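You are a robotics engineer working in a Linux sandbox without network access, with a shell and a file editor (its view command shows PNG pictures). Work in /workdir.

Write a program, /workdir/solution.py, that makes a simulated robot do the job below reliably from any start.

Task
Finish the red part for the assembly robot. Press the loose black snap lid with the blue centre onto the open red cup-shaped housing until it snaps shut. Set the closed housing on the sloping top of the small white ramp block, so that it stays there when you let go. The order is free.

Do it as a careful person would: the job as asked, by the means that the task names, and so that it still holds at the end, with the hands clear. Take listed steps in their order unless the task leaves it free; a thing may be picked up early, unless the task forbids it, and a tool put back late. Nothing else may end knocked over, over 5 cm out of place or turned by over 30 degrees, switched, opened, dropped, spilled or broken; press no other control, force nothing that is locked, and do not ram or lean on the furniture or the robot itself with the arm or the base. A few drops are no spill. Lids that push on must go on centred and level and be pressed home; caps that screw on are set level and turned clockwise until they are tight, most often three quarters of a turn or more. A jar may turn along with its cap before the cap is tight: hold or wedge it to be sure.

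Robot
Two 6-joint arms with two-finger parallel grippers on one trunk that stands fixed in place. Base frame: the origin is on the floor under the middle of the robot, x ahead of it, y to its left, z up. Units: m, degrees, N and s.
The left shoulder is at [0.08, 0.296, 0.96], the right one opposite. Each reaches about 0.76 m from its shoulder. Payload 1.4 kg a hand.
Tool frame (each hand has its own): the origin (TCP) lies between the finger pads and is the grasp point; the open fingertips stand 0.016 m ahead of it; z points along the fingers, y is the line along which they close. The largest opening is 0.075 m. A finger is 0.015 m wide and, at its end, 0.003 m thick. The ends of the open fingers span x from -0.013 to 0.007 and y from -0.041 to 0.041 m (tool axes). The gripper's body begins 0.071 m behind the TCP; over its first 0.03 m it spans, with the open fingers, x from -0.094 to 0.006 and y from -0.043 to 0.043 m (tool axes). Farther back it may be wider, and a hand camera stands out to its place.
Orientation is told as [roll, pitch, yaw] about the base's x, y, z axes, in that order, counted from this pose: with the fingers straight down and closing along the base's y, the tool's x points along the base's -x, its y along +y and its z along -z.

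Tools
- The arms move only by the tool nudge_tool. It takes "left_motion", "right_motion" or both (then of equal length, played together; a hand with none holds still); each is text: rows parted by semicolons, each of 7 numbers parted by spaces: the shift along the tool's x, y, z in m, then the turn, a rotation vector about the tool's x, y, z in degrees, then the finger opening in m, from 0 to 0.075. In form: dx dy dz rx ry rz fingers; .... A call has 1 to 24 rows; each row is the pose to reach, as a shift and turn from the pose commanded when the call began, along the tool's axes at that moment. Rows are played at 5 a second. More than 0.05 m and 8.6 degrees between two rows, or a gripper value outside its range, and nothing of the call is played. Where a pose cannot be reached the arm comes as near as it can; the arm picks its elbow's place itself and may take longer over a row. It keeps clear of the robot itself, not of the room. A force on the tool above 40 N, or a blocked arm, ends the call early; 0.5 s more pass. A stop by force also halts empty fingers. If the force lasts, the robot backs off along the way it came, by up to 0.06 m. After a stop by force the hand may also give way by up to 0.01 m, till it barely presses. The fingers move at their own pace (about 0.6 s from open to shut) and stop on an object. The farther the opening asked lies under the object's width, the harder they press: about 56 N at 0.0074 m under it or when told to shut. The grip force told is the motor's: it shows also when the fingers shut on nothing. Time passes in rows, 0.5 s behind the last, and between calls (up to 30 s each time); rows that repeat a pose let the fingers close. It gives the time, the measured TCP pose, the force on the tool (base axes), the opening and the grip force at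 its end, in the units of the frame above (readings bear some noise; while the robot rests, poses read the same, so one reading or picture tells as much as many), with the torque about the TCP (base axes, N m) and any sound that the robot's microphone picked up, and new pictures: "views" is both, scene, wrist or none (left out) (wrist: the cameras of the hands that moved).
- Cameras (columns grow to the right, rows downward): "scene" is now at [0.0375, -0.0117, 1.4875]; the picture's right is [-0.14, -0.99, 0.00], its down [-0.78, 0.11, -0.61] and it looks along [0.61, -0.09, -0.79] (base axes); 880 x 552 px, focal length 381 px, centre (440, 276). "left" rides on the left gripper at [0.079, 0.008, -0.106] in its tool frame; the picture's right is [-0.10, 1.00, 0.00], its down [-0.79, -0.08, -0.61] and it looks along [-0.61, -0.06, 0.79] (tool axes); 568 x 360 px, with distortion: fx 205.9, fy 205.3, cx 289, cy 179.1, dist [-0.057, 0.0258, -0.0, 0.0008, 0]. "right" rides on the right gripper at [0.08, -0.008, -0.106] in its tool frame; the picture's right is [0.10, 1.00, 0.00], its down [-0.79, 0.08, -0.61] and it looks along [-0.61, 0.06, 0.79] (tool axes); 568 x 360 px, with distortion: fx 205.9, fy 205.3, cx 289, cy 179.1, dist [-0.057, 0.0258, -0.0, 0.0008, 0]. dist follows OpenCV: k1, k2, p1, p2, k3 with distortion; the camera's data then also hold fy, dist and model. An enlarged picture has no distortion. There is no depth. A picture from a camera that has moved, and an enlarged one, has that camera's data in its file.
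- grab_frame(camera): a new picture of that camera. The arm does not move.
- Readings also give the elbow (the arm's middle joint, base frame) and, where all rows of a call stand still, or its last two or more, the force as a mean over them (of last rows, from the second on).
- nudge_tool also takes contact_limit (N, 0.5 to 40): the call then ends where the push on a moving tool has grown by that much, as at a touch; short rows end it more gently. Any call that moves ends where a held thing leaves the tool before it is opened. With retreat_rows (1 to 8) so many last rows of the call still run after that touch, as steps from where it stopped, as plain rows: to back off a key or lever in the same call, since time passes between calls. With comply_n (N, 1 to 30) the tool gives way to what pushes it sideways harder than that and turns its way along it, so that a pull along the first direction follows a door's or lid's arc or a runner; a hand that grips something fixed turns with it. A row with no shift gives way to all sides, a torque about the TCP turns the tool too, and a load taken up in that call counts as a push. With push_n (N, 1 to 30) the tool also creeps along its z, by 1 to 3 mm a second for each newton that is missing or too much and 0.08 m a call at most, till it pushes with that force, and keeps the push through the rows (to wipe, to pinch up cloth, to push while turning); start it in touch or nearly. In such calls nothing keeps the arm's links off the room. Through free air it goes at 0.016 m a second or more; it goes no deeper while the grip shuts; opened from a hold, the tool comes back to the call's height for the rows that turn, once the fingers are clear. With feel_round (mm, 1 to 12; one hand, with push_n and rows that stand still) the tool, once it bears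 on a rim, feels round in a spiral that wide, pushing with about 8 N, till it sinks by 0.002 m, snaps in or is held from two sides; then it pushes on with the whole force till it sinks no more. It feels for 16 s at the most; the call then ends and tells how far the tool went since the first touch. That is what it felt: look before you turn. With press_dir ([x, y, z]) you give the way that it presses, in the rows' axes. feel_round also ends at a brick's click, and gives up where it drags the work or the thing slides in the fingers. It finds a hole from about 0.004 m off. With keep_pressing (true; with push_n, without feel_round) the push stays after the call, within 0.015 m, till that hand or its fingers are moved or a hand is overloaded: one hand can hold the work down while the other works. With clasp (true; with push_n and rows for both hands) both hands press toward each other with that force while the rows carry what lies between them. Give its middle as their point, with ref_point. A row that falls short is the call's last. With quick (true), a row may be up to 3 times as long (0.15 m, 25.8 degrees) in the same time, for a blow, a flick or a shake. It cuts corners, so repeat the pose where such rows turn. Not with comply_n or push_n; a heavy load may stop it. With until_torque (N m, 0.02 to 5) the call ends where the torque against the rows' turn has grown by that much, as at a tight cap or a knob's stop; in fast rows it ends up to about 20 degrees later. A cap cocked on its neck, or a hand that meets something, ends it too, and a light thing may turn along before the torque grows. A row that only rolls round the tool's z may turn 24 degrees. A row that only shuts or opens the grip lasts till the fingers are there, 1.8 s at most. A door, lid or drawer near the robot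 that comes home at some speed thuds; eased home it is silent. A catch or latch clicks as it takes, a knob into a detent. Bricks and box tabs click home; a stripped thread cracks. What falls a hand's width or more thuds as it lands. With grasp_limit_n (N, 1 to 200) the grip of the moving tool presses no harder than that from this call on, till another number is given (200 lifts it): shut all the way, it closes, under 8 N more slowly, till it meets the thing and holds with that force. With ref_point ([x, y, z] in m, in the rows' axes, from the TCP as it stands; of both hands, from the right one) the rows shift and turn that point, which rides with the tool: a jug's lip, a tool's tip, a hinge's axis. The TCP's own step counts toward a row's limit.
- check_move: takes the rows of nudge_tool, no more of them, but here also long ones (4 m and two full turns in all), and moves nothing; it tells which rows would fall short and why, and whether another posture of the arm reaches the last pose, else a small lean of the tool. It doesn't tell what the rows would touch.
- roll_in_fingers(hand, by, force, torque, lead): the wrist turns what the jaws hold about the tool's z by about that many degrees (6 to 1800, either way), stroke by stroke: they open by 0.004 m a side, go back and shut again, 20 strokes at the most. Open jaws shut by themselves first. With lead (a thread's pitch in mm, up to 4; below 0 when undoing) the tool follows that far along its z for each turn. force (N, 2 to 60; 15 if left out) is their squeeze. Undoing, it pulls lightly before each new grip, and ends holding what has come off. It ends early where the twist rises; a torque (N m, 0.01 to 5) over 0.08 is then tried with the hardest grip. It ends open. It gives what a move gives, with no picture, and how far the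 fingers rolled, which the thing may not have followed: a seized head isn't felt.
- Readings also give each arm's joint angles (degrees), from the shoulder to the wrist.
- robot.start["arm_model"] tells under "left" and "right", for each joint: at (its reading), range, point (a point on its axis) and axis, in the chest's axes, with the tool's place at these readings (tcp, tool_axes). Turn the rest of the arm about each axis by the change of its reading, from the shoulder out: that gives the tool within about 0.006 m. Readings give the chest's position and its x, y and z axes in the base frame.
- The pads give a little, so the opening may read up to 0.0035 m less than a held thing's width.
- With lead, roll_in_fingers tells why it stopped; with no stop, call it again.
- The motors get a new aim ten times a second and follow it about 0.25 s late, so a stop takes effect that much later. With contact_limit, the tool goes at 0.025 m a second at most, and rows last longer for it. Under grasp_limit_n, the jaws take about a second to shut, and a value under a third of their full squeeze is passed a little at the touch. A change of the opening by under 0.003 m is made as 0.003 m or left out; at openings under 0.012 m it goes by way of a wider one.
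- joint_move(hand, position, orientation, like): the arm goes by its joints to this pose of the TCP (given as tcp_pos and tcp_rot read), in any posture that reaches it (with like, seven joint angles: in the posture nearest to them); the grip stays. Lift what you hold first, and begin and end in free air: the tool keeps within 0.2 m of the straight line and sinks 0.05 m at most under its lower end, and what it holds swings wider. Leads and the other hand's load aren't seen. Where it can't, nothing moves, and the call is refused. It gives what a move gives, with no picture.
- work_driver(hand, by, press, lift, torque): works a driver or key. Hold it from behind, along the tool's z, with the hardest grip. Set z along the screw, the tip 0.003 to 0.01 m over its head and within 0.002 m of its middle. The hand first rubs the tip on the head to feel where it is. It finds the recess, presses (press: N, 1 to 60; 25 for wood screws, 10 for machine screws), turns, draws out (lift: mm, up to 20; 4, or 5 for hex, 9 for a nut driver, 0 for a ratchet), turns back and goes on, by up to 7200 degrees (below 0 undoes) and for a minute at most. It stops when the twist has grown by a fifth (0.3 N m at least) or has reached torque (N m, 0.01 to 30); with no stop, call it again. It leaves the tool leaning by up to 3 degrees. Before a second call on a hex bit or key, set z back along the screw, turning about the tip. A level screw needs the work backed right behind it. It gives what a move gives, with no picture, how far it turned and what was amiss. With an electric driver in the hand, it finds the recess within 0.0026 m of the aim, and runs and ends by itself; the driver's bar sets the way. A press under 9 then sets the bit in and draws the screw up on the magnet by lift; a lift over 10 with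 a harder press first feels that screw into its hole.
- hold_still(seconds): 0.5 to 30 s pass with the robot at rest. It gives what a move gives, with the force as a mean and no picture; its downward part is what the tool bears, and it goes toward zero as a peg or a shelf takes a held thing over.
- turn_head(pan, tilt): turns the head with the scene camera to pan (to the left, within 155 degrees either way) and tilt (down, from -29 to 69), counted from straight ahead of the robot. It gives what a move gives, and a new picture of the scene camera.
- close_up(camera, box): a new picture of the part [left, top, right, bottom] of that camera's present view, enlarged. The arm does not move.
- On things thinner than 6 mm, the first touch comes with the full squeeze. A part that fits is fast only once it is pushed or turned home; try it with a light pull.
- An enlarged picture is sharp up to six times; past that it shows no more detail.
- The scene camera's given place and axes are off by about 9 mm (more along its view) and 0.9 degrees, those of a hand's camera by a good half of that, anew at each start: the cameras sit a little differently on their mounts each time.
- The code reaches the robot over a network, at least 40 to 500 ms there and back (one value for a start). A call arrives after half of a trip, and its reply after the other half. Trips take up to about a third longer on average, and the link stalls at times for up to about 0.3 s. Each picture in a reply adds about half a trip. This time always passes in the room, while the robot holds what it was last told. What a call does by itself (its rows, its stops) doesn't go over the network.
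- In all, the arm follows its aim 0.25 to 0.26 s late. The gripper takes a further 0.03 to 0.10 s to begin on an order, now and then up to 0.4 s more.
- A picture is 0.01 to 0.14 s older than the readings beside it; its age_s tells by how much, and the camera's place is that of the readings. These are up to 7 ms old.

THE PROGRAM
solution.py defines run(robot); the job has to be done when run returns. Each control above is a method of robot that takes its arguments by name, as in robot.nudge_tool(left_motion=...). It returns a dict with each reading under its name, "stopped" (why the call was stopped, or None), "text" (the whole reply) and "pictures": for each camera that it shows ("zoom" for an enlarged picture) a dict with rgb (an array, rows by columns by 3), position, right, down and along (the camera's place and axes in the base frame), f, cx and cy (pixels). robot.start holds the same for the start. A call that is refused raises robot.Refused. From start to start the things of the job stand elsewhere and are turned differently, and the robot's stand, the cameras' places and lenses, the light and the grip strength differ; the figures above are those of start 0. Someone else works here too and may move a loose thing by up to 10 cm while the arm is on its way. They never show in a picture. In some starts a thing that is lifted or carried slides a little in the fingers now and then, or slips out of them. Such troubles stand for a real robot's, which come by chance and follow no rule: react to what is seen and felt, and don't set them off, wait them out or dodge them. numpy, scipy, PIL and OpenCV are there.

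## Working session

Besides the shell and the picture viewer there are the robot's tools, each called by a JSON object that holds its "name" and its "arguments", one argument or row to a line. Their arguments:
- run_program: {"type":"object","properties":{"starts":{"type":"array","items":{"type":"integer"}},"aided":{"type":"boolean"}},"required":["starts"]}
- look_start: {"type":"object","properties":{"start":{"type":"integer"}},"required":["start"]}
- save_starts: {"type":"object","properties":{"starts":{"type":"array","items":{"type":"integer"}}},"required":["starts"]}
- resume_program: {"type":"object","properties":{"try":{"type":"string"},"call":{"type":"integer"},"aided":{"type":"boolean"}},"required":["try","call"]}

Start 0 reads:
t: 0.0
left_tcp_pos: [0.2975, 0.2457, 0.8831]
left_tcp_rot: [0.1, 0.3, -0.1]
left_wrist_force: [0.4, -0.5, -0.2]
left_ft_torque: [-0.02, 0.0, 0.03]
left_gripper_width: 0.075
left_grip_force: 0.1
left_joint angles: [10.9, 7.8, 0.0, 118.9, 53.6, 90.0, 10.8]
left_elbow: [0.1151, 0.2891, 1.2219]
right_tcp_pos: [0.2987, -0.2453, 0.8841]
right_tcp_rot: [-0.1, 0.0, 0.0]
right_wrist_force: [-0.5, 0.1, 0.0]
right_ft_torque: [0.02, -0.02, 0.01]
right_gripper_width: 0.075
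right_grip_force: 0.1
right_joint angles: [11.0, 7.7, 0.0, 118.7, 53.6, 90.1, 11.0]
right_elbow: [0.1138, -0.2888, 1.2222]
chest position: [0.0, -0.0001, 0.96]
chest axes: [[1.0, 0.0, 0.0], [0.0, 1.0, 0.0], [0.0, 0.0, 1.0]]
head pan, tilt: [-8.0, 52.1]
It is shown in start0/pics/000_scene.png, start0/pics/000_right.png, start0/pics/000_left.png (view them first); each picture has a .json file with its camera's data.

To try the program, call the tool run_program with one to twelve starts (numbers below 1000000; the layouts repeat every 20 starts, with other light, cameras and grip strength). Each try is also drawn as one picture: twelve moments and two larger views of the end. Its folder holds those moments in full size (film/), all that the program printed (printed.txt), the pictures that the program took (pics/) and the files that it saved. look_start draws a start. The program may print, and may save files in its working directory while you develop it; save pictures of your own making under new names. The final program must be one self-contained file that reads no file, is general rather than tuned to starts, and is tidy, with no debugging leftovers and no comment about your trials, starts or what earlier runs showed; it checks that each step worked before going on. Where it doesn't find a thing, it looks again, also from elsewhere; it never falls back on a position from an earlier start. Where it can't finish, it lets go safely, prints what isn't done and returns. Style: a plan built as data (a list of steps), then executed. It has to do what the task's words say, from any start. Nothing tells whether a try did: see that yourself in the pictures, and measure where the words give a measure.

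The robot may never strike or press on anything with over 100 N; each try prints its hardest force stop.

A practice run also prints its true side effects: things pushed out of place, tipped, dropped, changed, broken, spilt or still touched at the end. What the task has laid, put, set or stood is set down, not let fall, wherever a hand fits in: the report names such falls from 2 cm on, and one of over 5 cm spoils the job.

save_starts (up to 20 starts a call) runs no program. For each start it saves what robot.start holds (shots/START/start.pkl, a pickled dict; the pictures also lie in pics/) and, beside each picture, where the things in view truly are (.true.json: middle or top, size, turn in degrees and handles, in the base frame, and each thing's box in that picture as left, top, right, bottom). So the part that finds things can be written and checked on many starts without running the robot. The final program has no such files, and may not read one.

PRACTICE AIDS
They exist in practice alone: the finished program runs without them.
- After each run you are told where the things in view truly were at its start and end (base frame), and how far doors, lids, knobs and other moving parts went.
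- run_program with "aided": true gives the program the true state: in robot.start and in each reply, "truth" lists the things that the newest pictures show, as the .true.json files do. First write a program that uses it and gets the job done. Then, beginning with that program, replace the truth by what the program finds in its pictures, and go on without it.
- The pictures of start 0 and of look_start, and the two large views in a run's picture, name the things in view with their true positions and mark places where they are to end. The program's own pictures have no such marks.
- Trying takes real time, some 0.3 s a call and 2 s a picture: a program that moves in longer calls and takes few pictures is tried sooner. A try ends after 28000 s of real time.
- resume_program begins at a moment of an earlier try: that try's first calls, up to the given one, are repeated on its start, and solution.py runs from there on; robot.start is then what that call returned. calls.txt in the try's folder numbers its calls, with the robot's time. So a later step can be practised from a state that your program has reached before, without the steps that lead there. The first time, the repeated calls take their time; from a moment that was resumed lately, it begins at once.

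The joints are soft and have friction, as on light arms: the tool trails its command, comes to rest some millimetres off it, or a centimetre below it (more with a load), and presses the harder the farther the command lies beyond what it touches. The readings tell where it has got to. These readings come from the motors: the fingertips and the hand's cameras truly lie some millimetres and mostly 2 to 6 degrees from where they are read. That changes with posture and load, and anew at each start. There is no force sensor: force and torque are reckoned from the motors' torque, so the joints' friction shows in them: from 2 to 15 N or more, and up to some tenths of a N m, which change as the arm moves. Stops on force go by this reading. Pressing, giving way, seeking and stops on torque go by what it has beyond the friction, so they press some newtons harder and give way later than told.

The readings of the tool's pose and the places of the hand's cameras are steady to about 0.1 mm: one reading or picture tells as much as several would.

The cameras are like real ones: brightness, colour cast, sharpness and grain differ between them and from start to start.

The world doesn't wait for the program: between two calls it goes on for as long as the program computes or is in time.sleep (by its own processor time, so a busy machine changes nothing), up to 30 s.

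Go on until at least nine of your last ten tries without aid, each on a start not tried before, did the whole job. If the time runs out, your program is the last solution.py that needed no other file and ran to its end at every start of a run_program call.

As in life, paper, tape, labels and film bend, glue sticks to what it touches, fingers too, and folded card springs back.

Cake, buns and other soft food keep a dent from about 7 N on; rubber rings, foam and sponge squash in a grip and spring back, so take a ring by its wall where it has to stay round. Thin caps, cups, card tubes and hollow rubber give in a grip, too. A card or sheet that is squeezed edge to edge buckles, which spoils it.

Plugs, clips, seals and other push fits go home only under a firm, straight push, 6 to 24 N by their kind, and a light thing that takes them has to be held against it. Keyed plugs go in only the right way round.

```bash
cd /workdir; ls -laR . | head -50; cat start0/pics/*.json; nproc; free -g; python3 -c "import cv2, scipy, numpy; print(cv2.__version__, scipy.__version__, numpy.__version__)"
```

```text
.:
total 16
drwxr-xr-x  4 agent agent 4096 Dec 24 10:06 .
drwxr-xr-x 22 root  root  4096 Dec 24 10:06 ..
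drwxr-xr-x  2 agent agent 4096 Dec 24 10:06 pics
drwxr-xr-x  3 agent agent 4096 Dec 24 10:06 start0

./pics:
total 8
drwxr-xr-x 2 agent agent 4096 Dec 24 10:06 .
drwxr-xr-x 4 agent agent 4096 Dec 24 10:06 ..

./start0:
total 12
drwxr-xr-x 3 agent agent 4096 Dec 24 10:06 .
drwxr-xr-x 4 agent agent 4096 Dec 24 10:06 ..
drwxr-xr-x 2 agent agent 4096 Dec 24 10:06 pics

./start0/pics:
total 1160
drwxr-xr-x 2 agent agent   4096 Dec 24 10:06 .
drwxr-xr-x 3 agent agent   4096 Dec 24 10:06 ..
-rw-r--r-- 1 agent agent    274 Jan  1  1970 000_left.json
-rw-r--r-- 1 agent agent 231476 Jan  1  1970 000_left.png
-rw-r--r-- 1 agent agent    273 Jan  1  1970 000_right.json
-rw-r--r-- 1 agent agent 231224 Jan  1  1970 000_right.png
-rw-r--r-- 1 agent agent    198 Jan  1  1970 000_scene.json
-rw-r--r-- 1 agent agent 700401 Jan  1  1970 000_scene.png
{"position": [0.2186, 0.2538, 0.9898], "right": [0.0992, 0.9951, 0.0003], "down": [0.7898, -0.0789, 0.6083], "along": [0.6053, -0.0602, -0.7938], "f": 205.9, "cx": 289.0, "cy": 179.1, "fy": 205.3, "dist": [-0.057, 0.0258, -0.0, 0.0008, 0], "model": "radial", "age_s": 0.112}{"position": [0.2187, -0.2528, 0.99], "right": [-0.0983, 0.9952, -0.0026], "down": [0.7867, 0.0794, 0.6122], "along": [0.6094, 0.0581, -0.7907], "f": 205.9, "cx": 289.0, "cy": 179.1, "fy": 205.3, "dist": [-0.057, 0.0258, -0.0, 0.0008, 0], "model": "radial", "age_s": 0.115}{"position": [0.0375, -0.0117, 1.4875], "right": [-0.1395, -0.9902, 0.0], "down": [-0.7813, 0.1101, -0.6143], "along": [0.6083, -0.0857, -0.789], "f": 380.6, "cx": 440.0, "cy": 276.0, "age_s": 0.12}2
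               total        used        free      shared  buff/cache   available
Mem:               3           0           3           0           0           3
Swap:              0           0           0
4.12.0 1.16.1 2.3.5
```

View /workdir/start0/pics/000_scene.png

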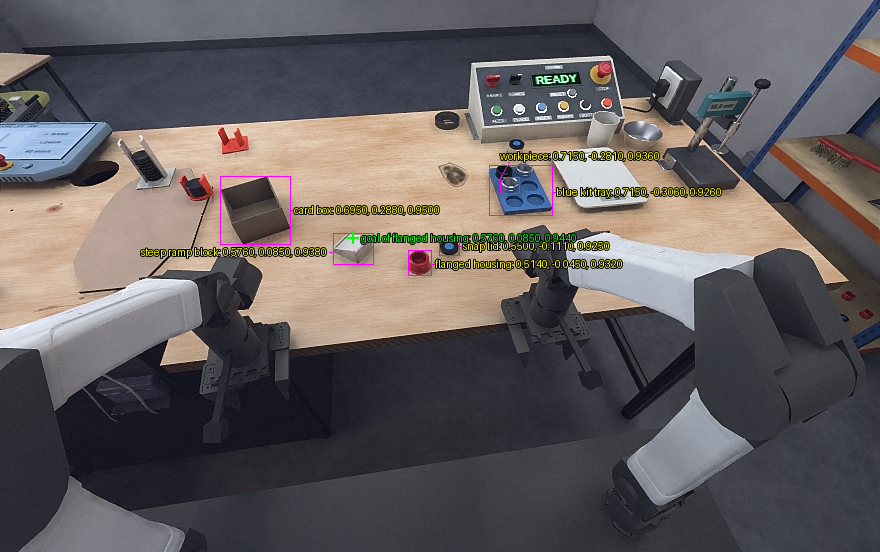

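View /workdir/start0/pics/000_right.png

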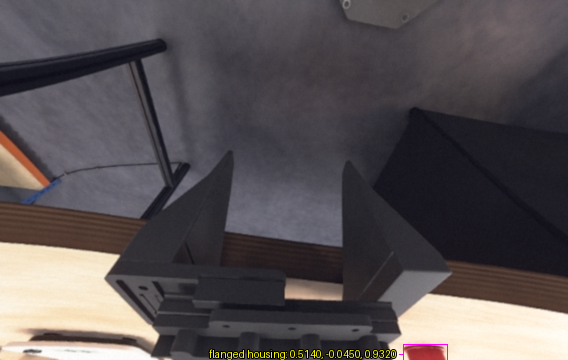

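View /workdir/start0/pics/000_left.png

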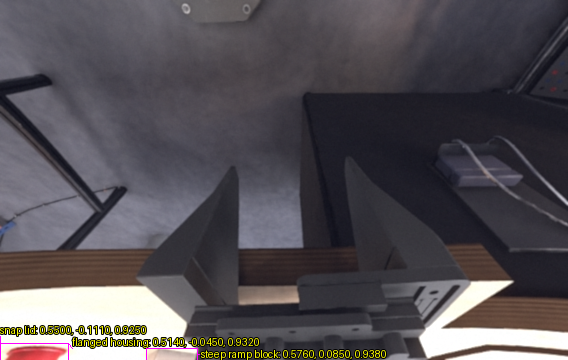

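{"name": "save_starts", "arguments": {
  "starts": [0,1,2,3,4,5,6,7,8,9,10,11,12,13,14,15,16,17,18,19]
}}

```text
shots/0: start.pkl, pics/000_scene.true.json, pics/000_right.true.json, pics/000_left.true.json
shots/1: start.pkl, pics/000_scene.true.json, pics/000_right.true.json, pics/000_left.true.json
shots/2: start.pkl, pics/000_scene.true.json, pics/000_right.true.json, pics/000_left.true.json
shots/3: start.pkl, pics/000_scene.true.json, pics/000_right.true.json, pics/000_left.true.json
shots/4: start.pkl, pics/000_scene.true.json, pics/000_right.true.json, pics/000_left.true.json
shots/5: start.pkl, pics/000_scene.true.json, pics/000_right.true.json, pics/000_left.true.json
shots/6: start.pkl, pics/000_scene.true.json, pics/000_right.true.json, pics/000_left.true.json
shots/7: start.pkl, pics/000_scene.true.json, pics/000_right.true.json, pics/000_left.true.json
shots/8: start.pkl, pics/000_scene.true.json, pics/000_right.true.json, pics/000_left.true.json
shots/9: start.pkl, pics/000_scene.true.json, pics/000_right.true.json, pics/000_left.true.json
shots/10: start.pkl, pics/000_scene.true.json, pics/000_right.true.json, pics/000_left.true.json
shots/11: start.pkl, pics/000_scene.true.json, pics/000_right.true.json, pics/000_left.true.json
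shots/12: start.pkl, pics/000_scene.true.json, pics/000_right.true.json, pics/000_left.true.json
shots/13: start.pkl, pics/000_scene.true.json, pics/000_right.true.json, pics/000_left.true.json
shots/14: start.pkl, pics/000_scene.true.json, pics/000_right.true.json, pics/000_left.true.json
shots/15: start.pkl, pics/000_scene.true.json, pics/000_right.true.json, pics/000_left.true.json
shots/16: start.pkl, pics/000_scene.true.json, pics/000_right.true.json, pics/000_left.true.json
shots/17: start.pkl, pics/000_scene.true.json, pics/000_right.true.json, pics/000_left.true.json
shots/18: start.pkl, pics/000_scene.true.json, pics/000_right.true.json, pics/000_left.true.json
shots/19: start.pkl, pics/000_scene.true.json, pics/000_right.true.json, pics/000_left.true.json
```

```bash
cd /workdir; ls -R shots/0; cat shots/0/pics/000_scene.true.json; python3 -c "
import pickle
s=pickle.load(open('shots/0/start.pkl','rb'))
for k,v in s.items():
    if k=='pictures':
        for c,p in v.items():
            print(c,{a:(b if a!='rgb' else b.shape) for a,b in p.items()})
    else: print(k,repr(v))
"
```

```text
shots/0:
pics
start.pkl

shots/0/pics:
000_left.json
000_left.png
000_left.true.json
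000_right.json
000_right.png
000_right.true.json
000_scene.json
000_scene.png
000_scene.true.json
{"time_s": 0.0, "things": [{"name": "flanged housing", "centre": [0.514, -0.045, 0.932], "size": [0.046, 0.046, 0.025], "yaw": 53.0, "tilt": 0, "foot_top_z": [0.92, 0.945], "box": [408, 250, 431, 275]}, {"name": "steep ramp block", "centre": [0.576, 0.085, 0.938], "size": [0.062, 0.052, 0.036], "yaw": 52.0, "tilt": 0, "foot_top_z": [0.92, 0.956], "box": [333, 233, 373, 264]}, {"name": "snap lid", "centre": [0.55, -0.111, 0.925], "size": [0.04, 0.04, 0.01], "yaw": 0.0, "tilt": 0, "foot_top_z": [0.92, 0.93], "box": [439, 239, 459, 255]}, {"name": "card box", "centre": [0.695, 0.288, 0.95], "size": [0.12, 0.1, 0.06], "yaw": 21.0, "tilt": 0, "foot_top_z": [0.92, 0.98], "box": [220, 176, 290, 244]}, {"name": "workpiece", "centre": [0.715, -0.281, 0.936], "size": [0.04, 0.04, 0.025], "yaw": 120.0, "tilt": 0, "foot_top_z": [0.924, 0.949], "box": [500, 177, 519, 193]}, {"name": "blue kit tray", "centre": [0.715, -0.306, 0.926], "size": [0.16, 0.11, 0.013], "yaw": 0.0, "tilt": 0, "foot_top_z": [0.92, 0.933], "box": [489, 165, 552, 215]}]}stopped None
text 't: 0.0\nleft_tcp_pos: [0.2975, 0.2457, 0.8831]\nleft_tcp_rot: [0.1, 0.3, -0.1]\nleft_wrist_force: [0.4, -0.5, -0.2]\nleft_ft_torque: [-0.02, 0.0, 0.03]\nleft_gripper_width: 0.075\nleft_grip_force: 0.1\nleft_joint angles: [10.9, 7.8, 0.0, 118.9, 53.6, 90.0, 10.8]\nleft_elbow: [0.1151, 0.2891, 1.2219]\nright_tcp_pos: [0.2987, -0.2453, 0.8841]\nright_tcp_rot: [-0.1, 0.0, 0.0]\nright_wrist_force: [-0.5, 0.1, 0.0]\nright_ft_torque: [0.02, -0.02, 0.01]\nright_gripper_width: 0.075\nright_grip_force: 0.1\nright_joint angles: [11.0, 7.7, 0.0, 118.7, 53.6, 90.1, 11.0]\nright_elbow: [0.1138, -0.2888, 1.2222]\nchest position: [0.0, -0.0001, 0.96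]\nchest axes: [[1.0, 0.0, 0.0], [0.0, 1.0, 0.0], [0.0, 0.0, 1.0]]\nhead pan, tilt: [-8.0, 52.1]'
t 0.0
left_tcp_pos [0.2975, 0.2457, 0.8831]
left_tcp_rot [0.1, 0.3, -0.1]
left_wrist_force [0.4, -0.5, -0.2]
left_ft_torque [-0.02, 0.0, 0.03]
left_gripper_width 0.075
left_grip_force 0.1
left_joint angles [10.9, 7.8, 0.0, 118.9, 53.6, 90.0, 10.8]
left_elbow [0.1151, 0.2891, 1.2219]
right_tcp_pos [0.2987, -0.2453, 0.8841]
right_tcp_rot [-0.1, 0.0, 0.0]
right_wrist_force [-0.5, 0.1, 0.0]
right_ft_torque [0.02, -0.02, 0.01]
right_gripper_width 0.075
right_grip_force 0.1
right_joint angles [11.0, 7.7, 0.0, 118.7, 53.6, 90.1, 11.0]
right_elbow [0.1138, -0.2888, 1.2222]
chest position [0.0, -0.0001, 0.96]
chest axes [[1.0, 0.0, 0.0], [0.0, 1.0, 0.0], [0.0, 0.0, 1.0]]
head pan, tilt [-8.0, 52.1]
scene {'position': array([ 0.0375, -0.0117,  1.4875]), 'right': array([-0.1395, -0.9902,  0.    ]), 'down': array([-0.7813,  0.1101, -0.6143]), 'along': array([ 0.6083, -0.0857, -0.789 ]), 'f': 380.6, 'cx': 440.0, 'cy': 276.0, 'age_s': 0.12, 'rgb': (552, 880, 3)}
right {'position': array([ 0.2187, -0.2528,  0.99  ]), 'right': array([-0.0983,  0.9952, -0.0026]), 'down': array([0.7867, 0.0794, 0.6122]), 'along': array([ 0.6094,  0.0581, -0.7907]), 'f': 205.9, 'cx': 289.0, 'cy': 179.1, 'fy': 205.3, 'dist': array([-0.057 ,  0.0258, -0.    ,  0.0008,  0.    ]), 'model': 'radial', 'age_s': 0.115, 'rgb': (360, 568, 3)}
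left {'position': array([0.2186, 0.2538, 0.9898]), 'right': array([9.920e-02, 9.951e-01, 3.000e-04]), 'down': array([ 0.7898, -0.0789,  0.6083]), 'along': array([ 0.6053, -0.0602, -0.7938]), 'f': 205.9, 'cx': 289.0, 'cy': 179.1, 'fy': 205.3, 'dist': array([-0.057 ,  0.0258, -0.    ,  0.0008,  0.    ]), 'model': 'radial', 'age_s': 0.112, 'rgb': (360, 568, 3)}
arm_model {'left': {'at': [10.92, 7.78, 0.0, 118.88, 53.63, 90.0, 10.83], 'range': [[-148.0, 173.0], [-88.0, 118.0], [0.0, 0.0], [2.0, 175.0], [-88.0, 88.0], [2.0, 178.0], [-118.0, 118.0]], 'point': [[0.06, 0.3, -0.0409], [0.0796, 0.2962, 0.0], [0.0796, 0.2962, 0.0], [0.1147, 0.2894, 0.2616], [0.3429, 0.2454, 0.1634], [0.3813, 0.238, 0.0892], [0.3423, 0.2455, 0.0541]], 'axis': [[0.0, 0.0, -1.0], [0.1894, 0.9819, 0.0], [0.0, 0.0, 0.0], [0.1894, 0.9819, 0.0], [0.1894, 0.9819, 0.0], [0.9819, -0.1894, -0.0052], [0.0051, -0.0011, 1.0]], 'slides': [False, False, False, False, False, False, False], 'tcp': [0.2976, 0.2457, -0.0767], 'tool_axes': [[-1.0, 0.0016, 0.0051], [0.0016, 1.0, 0.0011], [-0.0051, 0.0011, -1.0]]}, 'right': {'at': [11.0, 7.7, 0.0, 118.74, 53.59, 90.13, 10.96], 'range': [[-148.0, 173.0], [-88.0, 118.0], [0.0, 0.0], [2.0, 175.0], [-88.0, 88.0], [2.0, 178.0], [-118.0, 118.0]], 'point': [[0.06, -0.3, -0.0409], [0.0796, -0.2962, 0.0], [0.0796, -0.2962, 0.0], [0.1143, -0.2894, 0.2616], [0.3428, -0.245, 0.1644], [0.3816, -0.2375, 0.0904], [0.3428, -0.2451, 0.0551]], 'axis': [[0.0, 0.0, 1.0], [-0.1909, 0.9816, 0.0], [0.0, 0.0, 0.0], [-0.1909, 0.9816, 0.0], [-0.1909, 0.9816, 0.0], [-0.9816, -0.1909, 0.0004], [0.0001, -0.0023, -1.0]], 'slides': [False, False, False, False, False, False, False], 'tcp': [0.2988, -0.2454, -0.0759], 'tool_axes': [[-1.0, -0.0009, -0.0001], [-0.0009, 1.0, -0.0023], [0.0001, -0.0023, -1.0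]]}}
```

```bash
cd /workdir; python3 -c "
import pickle, json, numpy as np, cv2
for i in range(20):
    s=pickle.load(open(f'shots/{i}/start.pkl','rb'))
    t=json.load(open(f'shots/{i}/pics/000_scene.true.json'))
    print(i, s['left_tcp_pos'], s['right_tcp_pos'], s['text'].split('\n')[-1], s['pictures']['scene']['position'], s['pictures']['scene']['f'])
    for th in t['things']:
        print('    ',th['name'],th['centre'],th['size'],th['yaw'],th['tilt'],th['foot_top_z'])
ims=[cv2.cvtColor(pickle.load(open(f'shots/{i}/start.pkl','rb'))['pictures']['scene']['rgb'],cv2.COLOR_RGB2BGR) for i in range(20)]
import os
os.makedirs('view',exist_ok=True)
for k in range(5):
    g=np.vstack([np.hstack(ims[4*k:4*k+2]),np.hstack(ims[4*k+2:4*k+4])])
    cv2.imwrite(f'view/grid{k}.png',g)
"
```

```text
0 [0.2975, 0.2457, 0.8831] [0.2987, -0.2453, 0.8841] head pan, tilt: [-8.0, 52.1] [ 0.0375 -0.0117  1.4875] 380.6
     flanged housing [0.514, -0.045, 0.932] [0.046, 0.046, 0.025] 53.0 0 [0.92, 0.945]
     steep ramp block [0.576, 0.085, 0.938] [0.062, 0.052, 0.036] 52.0 0 [0.92, 0.956]
     snap lid [0.55, -0.111, 0.925] [0.04, 0.04, 0.01] 0.0 0 [0.92, 0.93]
     card box [0.695, 0.288, 0.95] [0.12, 0.1, 0.06] 21.0 0 [0.92, 0.98]
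     workpiece [0.715, -0.281, 0.936] [0.04, 0.04, 0.025] 120.0 0 [0.924, 0.949]
     blue kit tray [0.715, -0.306, 0.926] [0.16, 0.11, 0.013] 0.0 0 [0.92, 0.933]
1 [0.3096, 0.2992, 1.0329] [0.2369, -0.4632, 1.0344] head pan, tilt: [-10.2, 57.6] [ 0.0289 -0.0134  1.4815] 413.0
     flanged housing [0.479, 0.077, 0.932] [0.046, 0.046, 0.025] 113.0 0 [0.92, 0.945]
     steep ramp block [0.48, 0.168, 0.938] [0.062, 0.052, 0.036] -149.0 0 [0.92, 0.956]
     card box [0.645, 0.288, 0.95] [0.12, 0.1, 0.06] 21.0 0 [0.92, 0.98]Traceback (most recent call last):
  File "<string>", line 8, in <module>
    print('    ',th['name'],th['centre'],th['size'],th['yaw'],th['tilt'],th['foot_top_z'])
                                         ~~^^^^^^^^
KeyError: 'size'
```

View /workdir/view/grid0.png

```text
The path /workdir/view/grid0.png does not exist. Please provide a valid path.
```

```bash
cd /workdir; python3 -c "
import pickle, json, numpy as np, cv2
for i in range(20):
    s=pickle.load(open(f'shots/{i}/start.pkl','rb'))
    t=json.load(open(f'shots/{i}/pics/000_scene.true.json'))
    print(i, s['left_tcp_pos'], s['left_tcp_rot'], s['right_tcp_pos'], s['right_tcp_rot'], s['text'].split('\n')[-1], s['pictures']['scene']['position'], s['pictures']['scene']['f'])
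    for th in t['things']:
        if th['name'] in ('flanged housing','steep ramp block','snap lid') and 'size' in th:
            print('    ',th['name'],th['centre'],th['yaw'],th['tilt'],th['foot_top_z'], th['size'] if i<3 else '')
        elif 'size' not in th: print('    ',th)
        else: print('       .',th['name'],th['centre'])
ims=[cv2.cvtColor(pickle.load(open(f'shots/{i}/start.pkl','rb'))['pictures']['scene']['rgb'],cv2.COLOR_RGB2BGR) for i in range(20)]
import os
os.makedirs('view',exist_ok=True)
for k in range(5):
    g=np.vstack([np.hstack(ims[4*k:4*k+2]),np.hstack(ims[4*k+2:4*k+4])])
    cv2.imwrite(f'view/grid{k}.png',g)
"
```

```text
0 [0.2975, 0.2457, 0.8831] [0.1, 0.3, -0.1] [0.2987, -0.2453, 0.8841] [-0.1, 0.0, 0.0] head pan, tilt: [-8.0, 52.1] [ 0.0375 -0.0117  1.4875] 380.6
     flanged housing [0.514, -0.045, 0.932] 53.0 0 [0.92, 0.945] [0.046, 0.046, 0.025]
     steep ramp block [0.576, 0.085, 0.938] 52.0 0 [0.92, 0.956] [0.062, 0.052, 0.036]
     snap lid [0.55, -0.111, 0.925] 0.0 0 [0.92, 0.93] [0.04, 0.04, 0.01]
       . card box [0.695, 0.288, 0.95]
       . workpiece [0.715, -0.281, 0.936]
       . blue kit tray [0.715, -0.306, 0.926]
1 [0.3096, 0.2992, 1.0329] [0.4, -1.1, -0.6] [0.2369, -0.4632, 1.0344] [-0.5, 0.0, -0.2] head pan, tilt: [-10.2, 57.6] [ 0.0289 -0.0134  1.4815] 413.0
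     flanged housing [0.479, 0.077, 0.932] 113.0 0 [0.92, 0.945] [0.046, 0.046, 0.025]
     steep ramp block [0.48, 0.168, 0.938] -149.0 0 [0.92, 0.956] [0.062, 0.052, 0.036]
       . card box [0.645, 0.288, 0.95]
     {'name': 'bench scale tare button', 'centre': [0.594, -0.537, 0.939], 'handles': [[0.594, -0.537, 0.941]], 'moves': 'slides', 'axis': [0.0, 0.0, -1.0], 'now': -0.0, 'shut_open': [0.0, 0.002], 'box': [650, 153, 660, 160]}
       . fixture board [0.669, 0.524, 0.923]
     snap lid [0.5, -0.087, 0.925] 0.0 0 [0.92, 0.93] [0.04, 0.04, 0.01]
2 [0.3054, 0.2998, 1.0331] [-0.5, 0.0, -0.1] [0.2382, -0.4618, 1.0343] [-0.1, -0.5, -0.4] head pan, tilt: [28.0, 47.0] [0.032  0.0415 1.4969] 362.9
     flanged housing [0.555, 0.004, 0.932] -167.0 0 [0.92, 0.945] [0.046, 0.046, 0.025]
     steep ramp block [0.478, 0.235, 0.938] -104.0 0 [0.92, 0.956] [0.062, 0.052, 0.036]
       . card box [0.645, 0.338, 0.95]
     snap lid [0.5, -0.064, 0.925] 0.0 0 [0.92, 0.93] [0.04, 0.04, 0.01]
3 [0.3062, 0.2981, 1.0333] [-0.4, -0.3, -0.6] [0.2352, -0.4604, 1.0341] [0.2, 0.4, -0.4] head pan, tilt: [-15.3, 60.0] [ 0.0311 -0.0212  1.4661] 419.1
     flanged housing [0.463, -0.079, 0.932] 124.0 0 [0.92, 0.945] 
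     steep ramp block [0.491, 0.164, 0.938] 13.0 0 [0.92, 0.956] 
       . card box [0.645, 0.338, 0.95]
     {'name': 'bench scale tare button', 'centre': [0.594, -0.603, 0.939], 'handles': [[0.594, -0.603, 0.941]], 'moves': 'slides', 'axis': [0.0, 0.0, -1.0], 'now': -0.0, 'shut_open': [0.0, 0.002], 'box': [643, 98, 652, 105]}
     snap lid [0.5, -0.153, 0.925] 0.0 0 [0.92, 0.93] 
4 [0.306, 0.298, 1.0331] [-0.3, -0.2, -0.5] [0.2365, -0.4626, 1.0345] [-0.4, 0.0, -0.4] head pan, tilt: [17.0, 39.6] [0.045  0.0278 1.5088] 371.0
     flanged housing [0.476, -0.007, 0.932] -179.0 0 [0.92, 0.945] 
     steep ramp block [0.489, 0.139, 0.938] -36.0 0 [0.92, 0.956] 
       . card box [0.645, 0.338, 0.95]
     snap lid [0.5, -0.174, 0.925] 0.0 0 [0.92, 0.93] 
5 [0.3054, 0.3023, 1.0332] [0.3, -0.1, 0.0] [0.237, -0.4625, 1.0339] [-0.3, 0.0, -0.3] head pan, tilt: [-13.6, 56.8] [ 0.029  -0.0182  1.4826] 402.6
     flanged housing [0.423, 0.08, 0.932] 84.0 0 [0.92, 0.945] 
     steep ramp block [0.49, 0.076, 0.938] -93.0 0 [0.92, 0.956] 
     {'name': 'bench scale tare button', 'centre': [0.594, -0.518, 0.939], 'handles': [[0.594, -0.518, 0.941]], 'moves': 'slides', 'axis': [0.0, 0.0, -1.0], 'now': -0.0, 'shut_open': [0.0, 0.002], 'box': [614, 138, 624, 145]}
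       . card box [0.645, 0.438, 0.95]
     snap lid [0.5, -0.068, 0.925] 0.0 0 [0.92, 0.93] 
6 [0.2997, 0.2461, 0.8866] [0.3, -0.2, 0.1] [0.3012, -0.2463, 0.8864] [-0.1, -0.7, 0.0] head pan, tilt: [-6.3, 61.3] [ 0.0249 -0.0079  1.4769] 357.5
     flanged housing [0.487, 0.049, 0.932] 87.0 0 [0.92, 0.945] 
     steep ramp block [0.47, 0.128, 0.938] -97.0 0 [0.92, 0.956] 
     snap lid [0.55, -0.082, 0.925] 0.0 0 [0.92, 0.93] 
       . card box [0.695, 0.288, 0.95]
       . blue kit tray [0.715, -0.277, 0.926]
       . workpiece [0.715, -0.252, 0.936]
     {'name': 'bench scale tare button', 'centre': [0.644, -0.532, 0.939], 'handles': [[0.644, -0.532, 0.941]], 'moves': 'slides', 'axis': [0.0, 0.0, -1.0], 'now': -0.0, 'shut_open': [0.0, 0.002], 'box': [644, 131, 653, 137]}
7 [0.3054, 0.2979, 1.0328] [-0.4, 0.0, -0.5] [0.2368, -0.4634, 1.0348] [-0.7, 0.1, -0.4] head pan, tilt: [-9.9, 60.9] [ 0.0248 -0.0123  1.4774] 414.9
     flanged housing [0.483, -0.061, 0.932] 68.0 0 [0.92, 0.945] 
     steep ramp block [0.518, 0.089, 0.938] 138.0 0 [0.92, 0.956] 
       . card box [0.645, 0.238, 0.95]
     {'name': 'bench scale tare button', 'centre': [0.594, -0.61, 0.939], 'handles': [[0.594, -0.61, 0.941]], 'moves': 'slides', 'axis': [0.0, 0.0, -1.0], 'now': -0.0, 'shut_open': [0.0, 0.002], 'box': [697, 101, 707, 109]}
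     snap lid [0.5, -0.16, 0.925] 0.0 0 [0.92, 0.93] 
       . fixture board [0.669, 0.474, 0.923]
8 [0.3053, 0.302, 1.0333] [0.3, 0.0, -0.1] [0.2368, -0.4633, 1.0349] [-0.7, 0.0, -0.3] head pan, tilt: [8.0, 43.5] [0.0449 0.0127 1.5023] 418.0
     flanged housing [0.531, -0.01, 0.932] -26.0 0 [0.92, 0.945] 
     steep ramp block [0.452, 0.053, 0.938] -6.0 0 [0.92, 0.956] 
       . card box [0.645, 0.338, 0.95]
     snap lid [0.5, -0.183, 0.925] 0.0 0 [0.92, 0.93] 
     {'name': 'bench scale tare button', 'centre': [0.594, -0.633, 0.939], 'handles': [[0.594, -0.633, 0.941]], 'moves': 'slides', 'axis': [0.0, 0.0, -1.0], 'now': -0.0, 'shut_open': [0.0, 0.002], 'box': [873, 327, 880, 335]}
       . blue kit tray [0.665, -0.378, 0.926]
9 [0.2991, 0.2456, 1.0336] [0.2, -0.3, -0.1] [0.2362, -0.4626, 1.0346] [-0.4, 0.2, -0.4] head pan, tilt: [-13.4, 46.4] [ 0.0406 -0.0205  1.4978] 381.4
     flanged housing [0.497, -0.052, 0.932] 106.0 0 [0.92, 0.945] 
     steep ramp block [0.485, 0.156, 0.938] 56.0 0 [0.92, 0.956] 
       . card box [0.645, 0.338, 0.95]
     {'name': 'bench scale tare button', 'centre': [0.594, -0.575, 0.939], 'handles': [[0.594, -0.575, 0.941]], 'moves': 'slides', 'axis': [0.0, 0.0, -1.0], 'now': -0.0, 'shut_open': [0.0, 0.002], 'box': [613, 236, 621, 242]}
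     snap lid [0.5, -0.125, 0.925] 0.0 0 [0.92, 0.93] 
10 [0.3063, 0.3005, 1.0334] [-0.5, -0.3, 0.0] [0.2376, -0.4635, 1.0348] [-0.6, -0.2, -0.1] head pan, tilt: [-21.2, 54.1] [ 0.0291 -0.0291  1.4864] 376.8
     flanged housing [0.49, -0.06, 0.932] -90.0 0 [0.92, 0.945] 
     steep ramp block [0.497, 0.088, 0.938] -134.0 0 [0.92, 0.956] 
       . card box [0.645, 0.338, 0.95]
     snap lid [0.5, -0.171, 0.925] 0.0 0 [0.92, 0.93] 
     {'name': 'bench scale tare button', 'centre': [0.594, -0.621, 0.939], 'handles': [[0.594, -0.621, 0.941]], 'moves': 'slides', 'axis': [0.0, 0.0, -1.0], 'now': -0.0, 'shut_open': [0.0, 0.002], 'box': [587, 150, 595, 156]}
       . blue kit tray [0.665, -0.366, 0.926]
11 [0.3041, 0.3, 1.0344] [-0.4, 0.3, -0.1] [0.2367, -0.4636, 1.0349] [-0.8, 0.0, -0.2] head pan, tilt: [12.5, 49.3] [0.038  0.0186 1.4933] 424.6
     flanged housing [0.476, 0.08, 0.932] 39.0 0 [0.92, 0.945] 
     steep ramp block [0.515, 0.195, 0.938] 92.0 0 [0.92, 0.956] 
       . card box [0.645, 0.238, 0.95]
     {'name': 'bench scale tare button', 'centre': [0.594, -0.579, 0.939], 'handles': [[0.594, -0.579, 0.941]], 'moves': 'slides', 'axis': [0.0, 0.0, -1.0], 'now': -0.0, 'shut_open': [0.0, 0.002], 'box': [868, 296, 880, 306]}
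       . fixture board [0.669, 0.474, 0.923]
     snap lid [0.5, -0.129, 0.925] 0.0 0 [0.92, 0.93] 
12 [0.3055, 0.3003, 1.0329] [-0.3, 0.0, 0.0] [0.2366, -0.4629, 1.0344] [-0.5, 0.0, -0.3] head pan, tilt: [11.4, 51.6] [0.0358 0.0166 1.49  ] 409.7
     flanged housing [0.539, 0.066, 0.932] -66.0 0 [0.92, 0.945] 
     steep ramp block [0.429, 0.203, 0.938] -93.0 0 [0.92, 0.956] 
       . card box [0.645, 0.288, 0.95]
     {'name': 'bench scale tare button', 'centre': [0.594, -0.553, 0.939], 'handles': [[0.594, -0.553, 0.941]], 'moves': 'slides', 'axis': [0.0, 0.0, -1.0], 'now': -0.0, 'shut_open': [0.0, 0.002], 'box': [823, 268, 836, 277]}
       . fixture board [0.669, 0.524, 0.923]
13 [0.3058, 0.3007, 1.0331] [0.5, -0.1, -0.5] [0.2367, -0.4638, 1.0349] [-0.8, 0.0, -0.3] head pan, tilt: [2.6, 46.3] [0.043 0.004 1.498] 343.2
     flanged housing [0.48, 0.004, 0.932] -56.0 0 [0.92, 0.945] 
     steep ramp block [0.513, 0.176, 0.938] 158.0 0 [0.92, 0.956] 
       . card box [0.645, 0.338, 0.95]
     snap lid [0.5, -0.173, 0.925] 0.0 0 [0.92, 0.93] 
     {'name': 'bench scale tare button', 'centre': [0.594, -0.623, 0.939], 'handles': [[0.594, -0.623, 0.941]], 'moves': 'slides', 'axis': [0.0, 0.0, -1.0], 'now': -0.0, 'shut_open': [0.0, 0.002], 'box': [722, 273, 732, 280]}
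14 [0.3062, 0.2979, 1.033] [-0.4, -0.2, -0.5] [0.2371, -0.4631, 1.0345] [-0.5, -0.1, -0.3] head pan, tilt: [9.0, 45.4] [0.0429 0.0141 1.4994] 359.3
     flanged housing [0.534, 0.161, 0.932] -86.0 0 [0.92, 0.945] 
     steep ramp block [0.438, 0.165, 0.938] 2.0 0 [0.92, 0.956] 
     snap lid [0.5, 0.013, 0.925] 0.0 0 [0.92, 0.93] 
       . card box [0.645, 0.388, 0.95]
     {'name': 'bench scale tare button', 'centre': [0.594, -0.437, 0.939], 'handles': [[0.594, -0.437, 0.941]], 'moves': 'slides', 'axis': [0.0, 0.0, -1.0], 'now': -0.0, 'shut_open': [0.0, 0.002], 'box': [693, 299, 703, 306]}
15 [0.303, 0.3003, 1.0322] [-0.4, 0.9, 0.0] [0.2376, -0.461, 1.0336] [0.2, -0.1, -0.4] head pan, tilt: [10.3, 55.1] [0.032  0.0142 1.4849] 443.3
     flanged housing [0.508, 0.031, 0.932] -104.0 0 [0.92, 0.945] 
     steep ramp block [0.559, 0.201, 0.938] -14.0 0 [0.92, 0.956] 
     {'name': 'bench scale tare button', 'centre': [0.594, -0.531, 0.939], 'handles': [[0.594, -0.531, 0.941]], 'moves': 'slides', 'axis': [0.0, 0.0, -1.0], 'now': -0.0, 'shut_open': [0.0, 0.002], 'box': [845, 238, 858, 247]}
       . card box [0.645, 0.438, 0.95]
     snap lid [0.5, -0.081, 0.925] 0.0 0 [0.92, 0.93] 
16 [0.3063, 0.2993, 1.0334] [-0.4, -0.3, -0.1] [0.2369, -0.4625, 1.0345] [-0.4, -0.1, -0.2] head pan, tilt: [12.1, 44.9] [0.0425 0.019  1.5002] 333.2
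     flanged housing [0.498, 0.092, 0.932] -173.0 0 [0.92, 0.945] 
     steep ramp block [0.492, 0.36, 0.938] -34.0 0 [0.92, 0.956] 
     snap lid [0.5, 0.025, 0.925] 0.0 0 [0.92, 0.93] 
       . card box [0.645, 0.388, 0.95]
     {'name': 'bench scale tare button', 'centre': [0.594, -0.425, 0.939], 'handles': [[0.594, -0.425, 0.941]], 'moves': 'slides', 'axis': [0.0, 0.0, -1.0], 'now': -0.0, 'shut_open': [0.0, 0.002], 'box': [692, 314, 702, 321]}
17 [0.3031, 0.2978, 1.0325] [-0.4, 0.8, -0.5] [0.2385, -0.4651, 1.0347] [-1.1, -0.5, -0.2] head pan, tilt: [17.8, 60.9] [0.0224 0.022  1.4773] 331.8
     flanged housing [0.502, -0.059, 0.932] 82.0 0 [0.92, 0.945] 
     steep ramp block [0.52, 0.049, 0.938] 23.0 0 [0.92, 0.956] 
       . card box [0.645, 0.238, 0.95]
     {'name': 'bench scale tare button', 'centre': [0.594, -0.585, 0.939], 'handles': [[0.594, -0.585, 0.941]], 'moves': 'slides', 'axis': [0.0, 0.0, -1.0], 'now': -0.0, 'shut_open': [0.0, 0.002], 'box': [825, 254, 837, 262]}
       . fixture board [0.669, 0.474, 0.923]
     snap lid [0.5, -0.135, 0.925] 0.0 0 [0.92, 0.93] 
18 [0.3057, 0.3, 1.0314] [-0.5, 0.0, -0.1] [0.2379, -0.4614, 1.0339] [0.0, -0.3, -0.3] head pan, tilt: [12.4, 41.6] [0.0454 0.02   1.5055] 433.7
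     flanged housing [0.56, 0.097, 0.932] -35.0 0 [0.92, 0.945] 
     steep ramp block [0.432, 0.126, 0.938] -175.0 0 [0.92, 0.956] 
       . card box [0.645, 0.338, 0.95]
     {'name': 'bench scale tare button', 'centre': [0.594, -0.515, 0.939], 'handles': [[0.594, -0.515, 0.941]], 'moves': 'slides', 'axis': [0.0, 0.0, -1.0], 'now': -0.0, 'shut_open': [0.0, 0.002], 'box': [824, 361, 838, 370]}
     snap lid [0.5, -0.065, 0.925] 0.0 0 [0.92, 0.93] 
19 [0.3052, 0.2978, 1.0327] [-0.3, 0.1, -0.6] [0.2354, -0.4597, 1.0337] [0.5, 0.4, -0.4] head pan, tilt: [4.6, 50.2] [0.0388 0.0068 1.492 ] 430.3
     flanged housing [0.456, -0.086, 0.932] -138.0 0 [0.92, 0.945] 
     steep ramp block [0.495, 0.101, 0.938] -64.0 0 [0.92, 0.956] 
       . card box [0.645, 0.338, 0.95]
     snap lid [0.5, -0.187, 0.925] 0.0 0 [0.92, 0.93] 
     {'name': 'bench scale tare button', 'centre': [0.594, -0.637, 0.939], 'handles': [[0.594, -0.637, 0.941]], 'moves': 'slides', 'axis': [0.0, 0.0, -1.0], 'now': -0.0, 'shut_open': [0.0, 0.002], 'box': [831, 251, 844, 260]}
```

View /workdir/view/grid0.png

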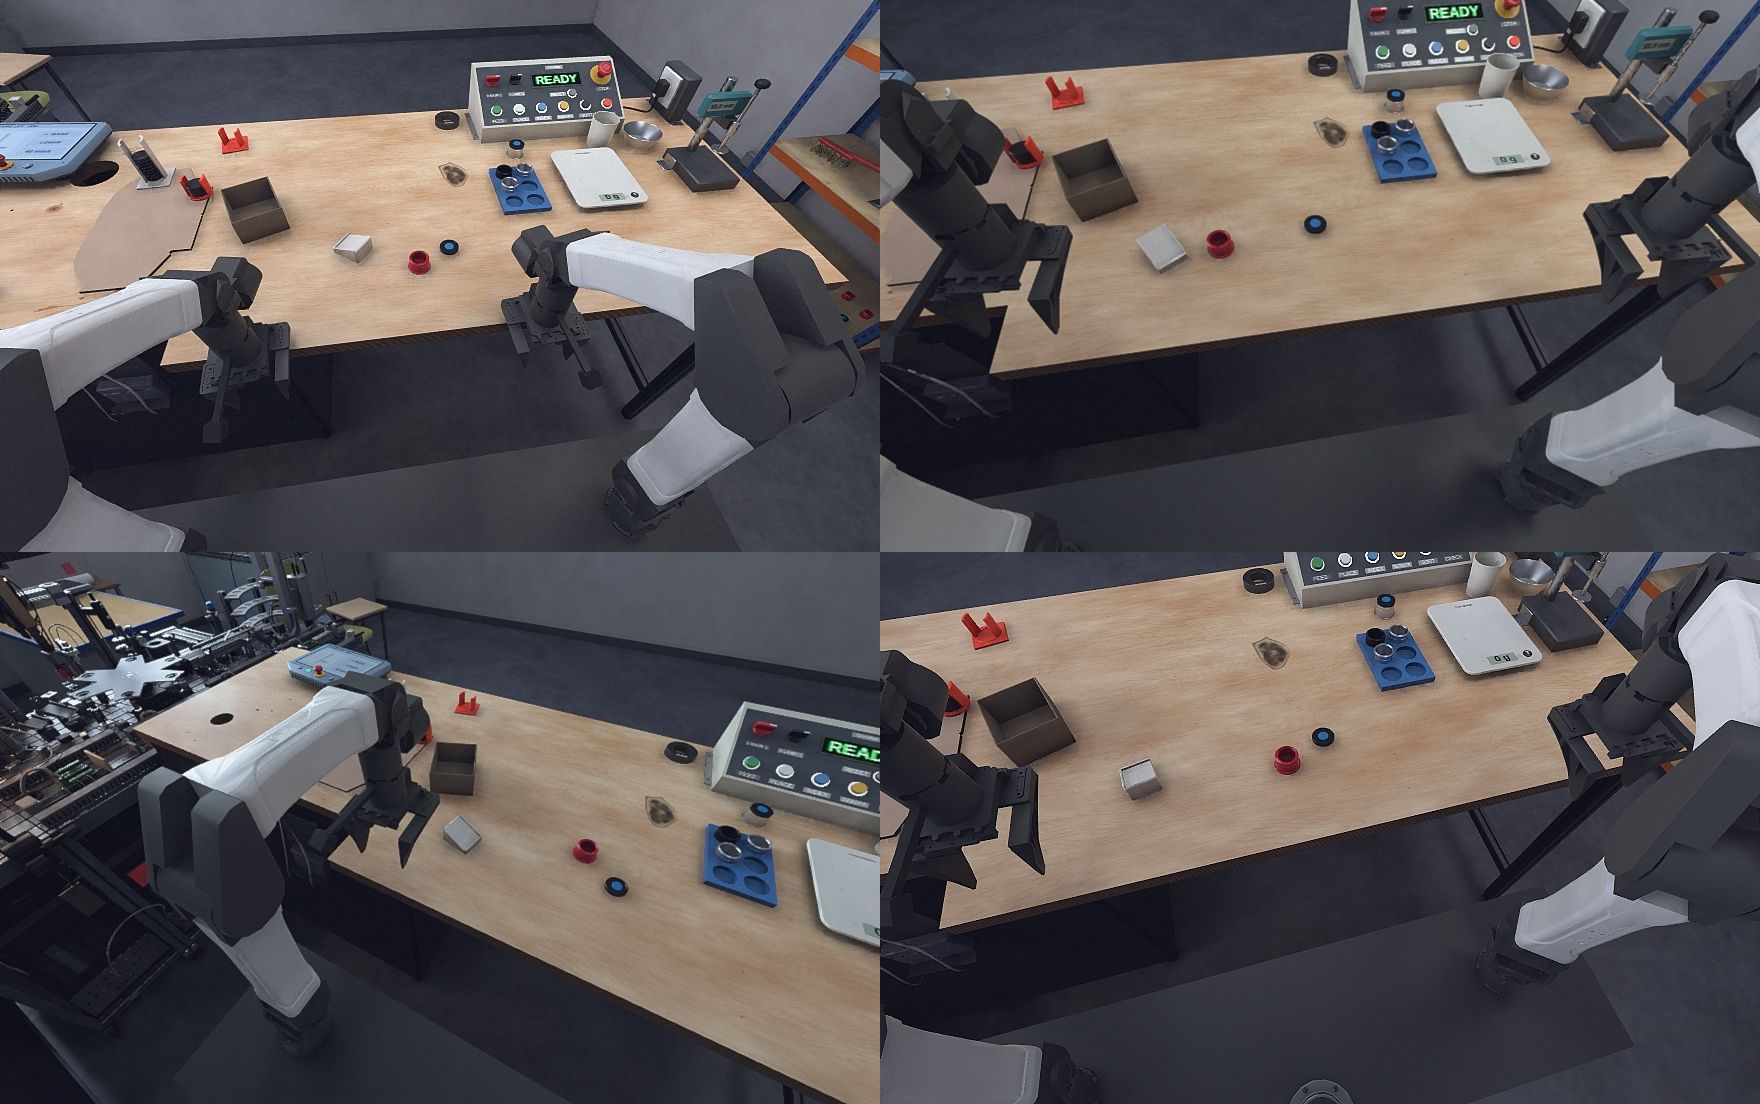

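```bash
cd /workdir; cat > solution.py <<'EOF'
import numpy as np, cv2
def proj(p, X):
    d=np.asarray(X)-p['position']
    return np.array([p['cx']+p['f']*d@p['right']/(d@p['along']), p['cy']+p['f']*d@p['down']/(d@p['along'])])
def run(robot):
    print(robot.start.keys())
    print(robot.start['truth'])
    r=robot.turn_head(pan=0,tilt=50)
    print(r['text']); print(r.keys())
    p=r['pictures']['scene']
    tr=r['truth']
    if isinstance(tr,dict): tr=tr['things']
    for t in tr:
        if t['name'] in ('flanged housing','steep ramp block','snap lid'):
            u,v=proj(p,t['centre'])
            z=robot.close_up(camera='scene',box=[int(u-40),int(v-30),int(u+40),int(v+30)])
            print(z['text'])
            q=z['pictures']['zoom']
            print({k:(v if k!='rgb' else v.shape) for k,v in q.items()})
    z=robot.close_up(camera='scene',box=[300,180,600,380])
    print({k:(v if k!='rgb' else v.shape) for k,v in z['pictures']['zoom'].items()})
    z=robot.close_up(camera='left',box=[200,80,380,260])
    print({k:(v if k!='rgb' else v.shape) for k,v in z['pictures']['zoom'].items()})
    r=robot.check_move(right_motion="-0.25 0.4 0 0 0 0 0.075; -0.25 0.4 0.1 0 0 0 0.075; -0.45 0.7 0.1 0 0 0 0.075")
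    print(r)
    r=robot.nudge_tool(right_motion="0 0 -0.02 0 0 0 0.075")
    print(r)
EOF
```

```text
(no output)
```

{"name": "run_program", "arguments": {
  "starts": [3],
  "aided": true
}}

```text
start 3: the program ran to its end; ended at 3 s after 8 calls; force stops 0; side effects: none; picture: runs/002_start3/film.png
truly, at the start (base frame, m): flanged housing middle [0.463, -0.079, 0.932], turned 124.0 degrees; steep ramp block middle [0.491, 0.164, 0.938], turned 13.0 degrees; card box middle [0.645, 0.338, 0.95], turned 21.0 degrees; bench scale tare button middle [0.594, -0.603, 0.939], slid to -0.0 (shut 0.0, open 0.002); snap lid middle [0.5, -0.153, 0.925], turned 0.0 degrees
truly, at the end (base frame, m): flanged housing middle [0.463, -0.079, 0.932], turned 124.0 degrees; steep ramp block middle [0.491, 0.164, 0.938], turned 13.0 degrees; card box middle [0.645, 0.338, 0.95], turned 21.0 degrees; bench scale tare button middle [0.594, -0.603, 0.939], slid to -0.0 (shut 0.0, open 0.002); snap lid middle [0.5, -0.153, 0.925], turned 0.0 degrees
truly, parts that move: bench scale tare button slides from 0 (shut) to 2 (open) mm: -0 at the start, -0 to -0 on the way, -0 at the end
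0.3, 4.7, 0.0, 87.4, 87.6, 89.6, -0.3]\nleft_elbow: [0.1019, 0.3, 1.223]\nright_tcp_pos: [0.2353, -0.4603, 1.0341]\nright_tcp_rot: [0.2, 0.4, -0.4]\nright_wrist_force: [-0.2, 0.3, 0.2]\nright_ft_torque: [0.0, 0.02, 0.02]\nright_gripper_width: 0.0749\nright_grip_force: 0.0\nright_joint angles: [-36.2, 1.4, 0.0, 90.8, 88.2, 90.0, -35.8]\nright_elbow: [0.0818, -0.3159, 1.2239]\nright hand out of reach, approached as far as the arm can: row 1 (row 1: joint 4 at its end (1 is at the shoulder); short by 0.02 m and 0.0 degrees)\nright joints allow a turn about the tool's z of: [0.0, -20.0]\nchest position: [-0.0004, 0.0, 0.96]\nchest axes: [[1.0, 0.0, 0.0], [0.0, 1.0, 0.0], [0.0, 0.0, 1.0]]\nhead pan, tilt: [0.0, 50.1]", 't': 2.9, 'left_tcp_pos': [0.3062, 0.2979, 1.0334], 'left_tcp_rot': [-0.4, -0.3, -0.6], 'left_wrist_force': [-0.1, -0.8, 0.9], 'left_ft_torque': [0.01, 0.01, -0.01], 'left_gripper_width': 0.0749, 'left_grip_force': 0.1, 'left_joint angles': [0.3, 4.7, 0.0, 87.4, 87.6, 89.6, -0.3], 'left_elbow': [0.1019, 0.3, 1.223], 'right_tcp_pos': [0.2353, -0.4603, 1.0341], 'right_tcp_rot': [0.2, 0.4, -0.4], 'right_wrist_force': [-0.2, 0.3, 0.2], 'right_ft_torque': [0.0, 0.02, 0.02], 'right_gripper_width': 0.0749, 'right_grip_force': 0.0, 'right_joint angles': [-36.2, 1.4, 0.0, 90.8, 88.2, 90.0, -35.8], 'right_elbow': [0.0818, -0.3159, 1.2239], 'right hand out of reach, approached as far as the arm can': 'row 1 (row 1: joint 4 at its end (1 is at the shoulder); short by 0.02 m and 0.0 degrees)', "right joints allow a turn about the tool's z of": [0.0, -20.0], 'chest position': [-0.0004, 0.0, 0.96], 'chest axes': [[1.0, 0.0, 0.0], [0.0, 1.0, 0.0], [0.0, 0.0, 1.0]], 'head pan, tilt': [0.0, 50.1], 'truth': [{'name': 'flanged housing', 'centre': [0.463, -0.079, 0.932], 'size': [0.046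, 0.046, 0.025], 'yaw': 124.0, 'tilt': 0, 'foot_top_z': [0.92, 0.945]}, {'name': 'steep ramp block', 'centre': [0.491, 0.164, 0.938], 'size': [0.062, 0.052, 0.036], 'yaw': 13.0, 'tilt': 0, 'foot_top_z': [0.92, 0.956]}, {'name': 'card box', 'centre': [0.645, 0.338, 0.95], 'size': [0.12, 0.1, 0.06], 'yaw': 21.0, 'tilt': 0, 'foot_top_z': [0.92, 0.98]}, {'name': 'bench scale tare button', 'centre': [0.594, -0.603, 0.939], 'handles': [[0.594, -0.603, 0.941]], 'moves': 'slides', 'axis': [0.0, 0.0, -1.0], 'now': -0.0, 'shut_open': [0.0, 0.002]}, {'name': 'snap lid', 'centre': [0.5, -0.153, 0.925], 'size': [0.04, 0.04, 0.01], 'yaw': 0.0, 'tilt': 0, 'foot_top_z': [0.92, 0.93]}], 'pictures': {}}
```

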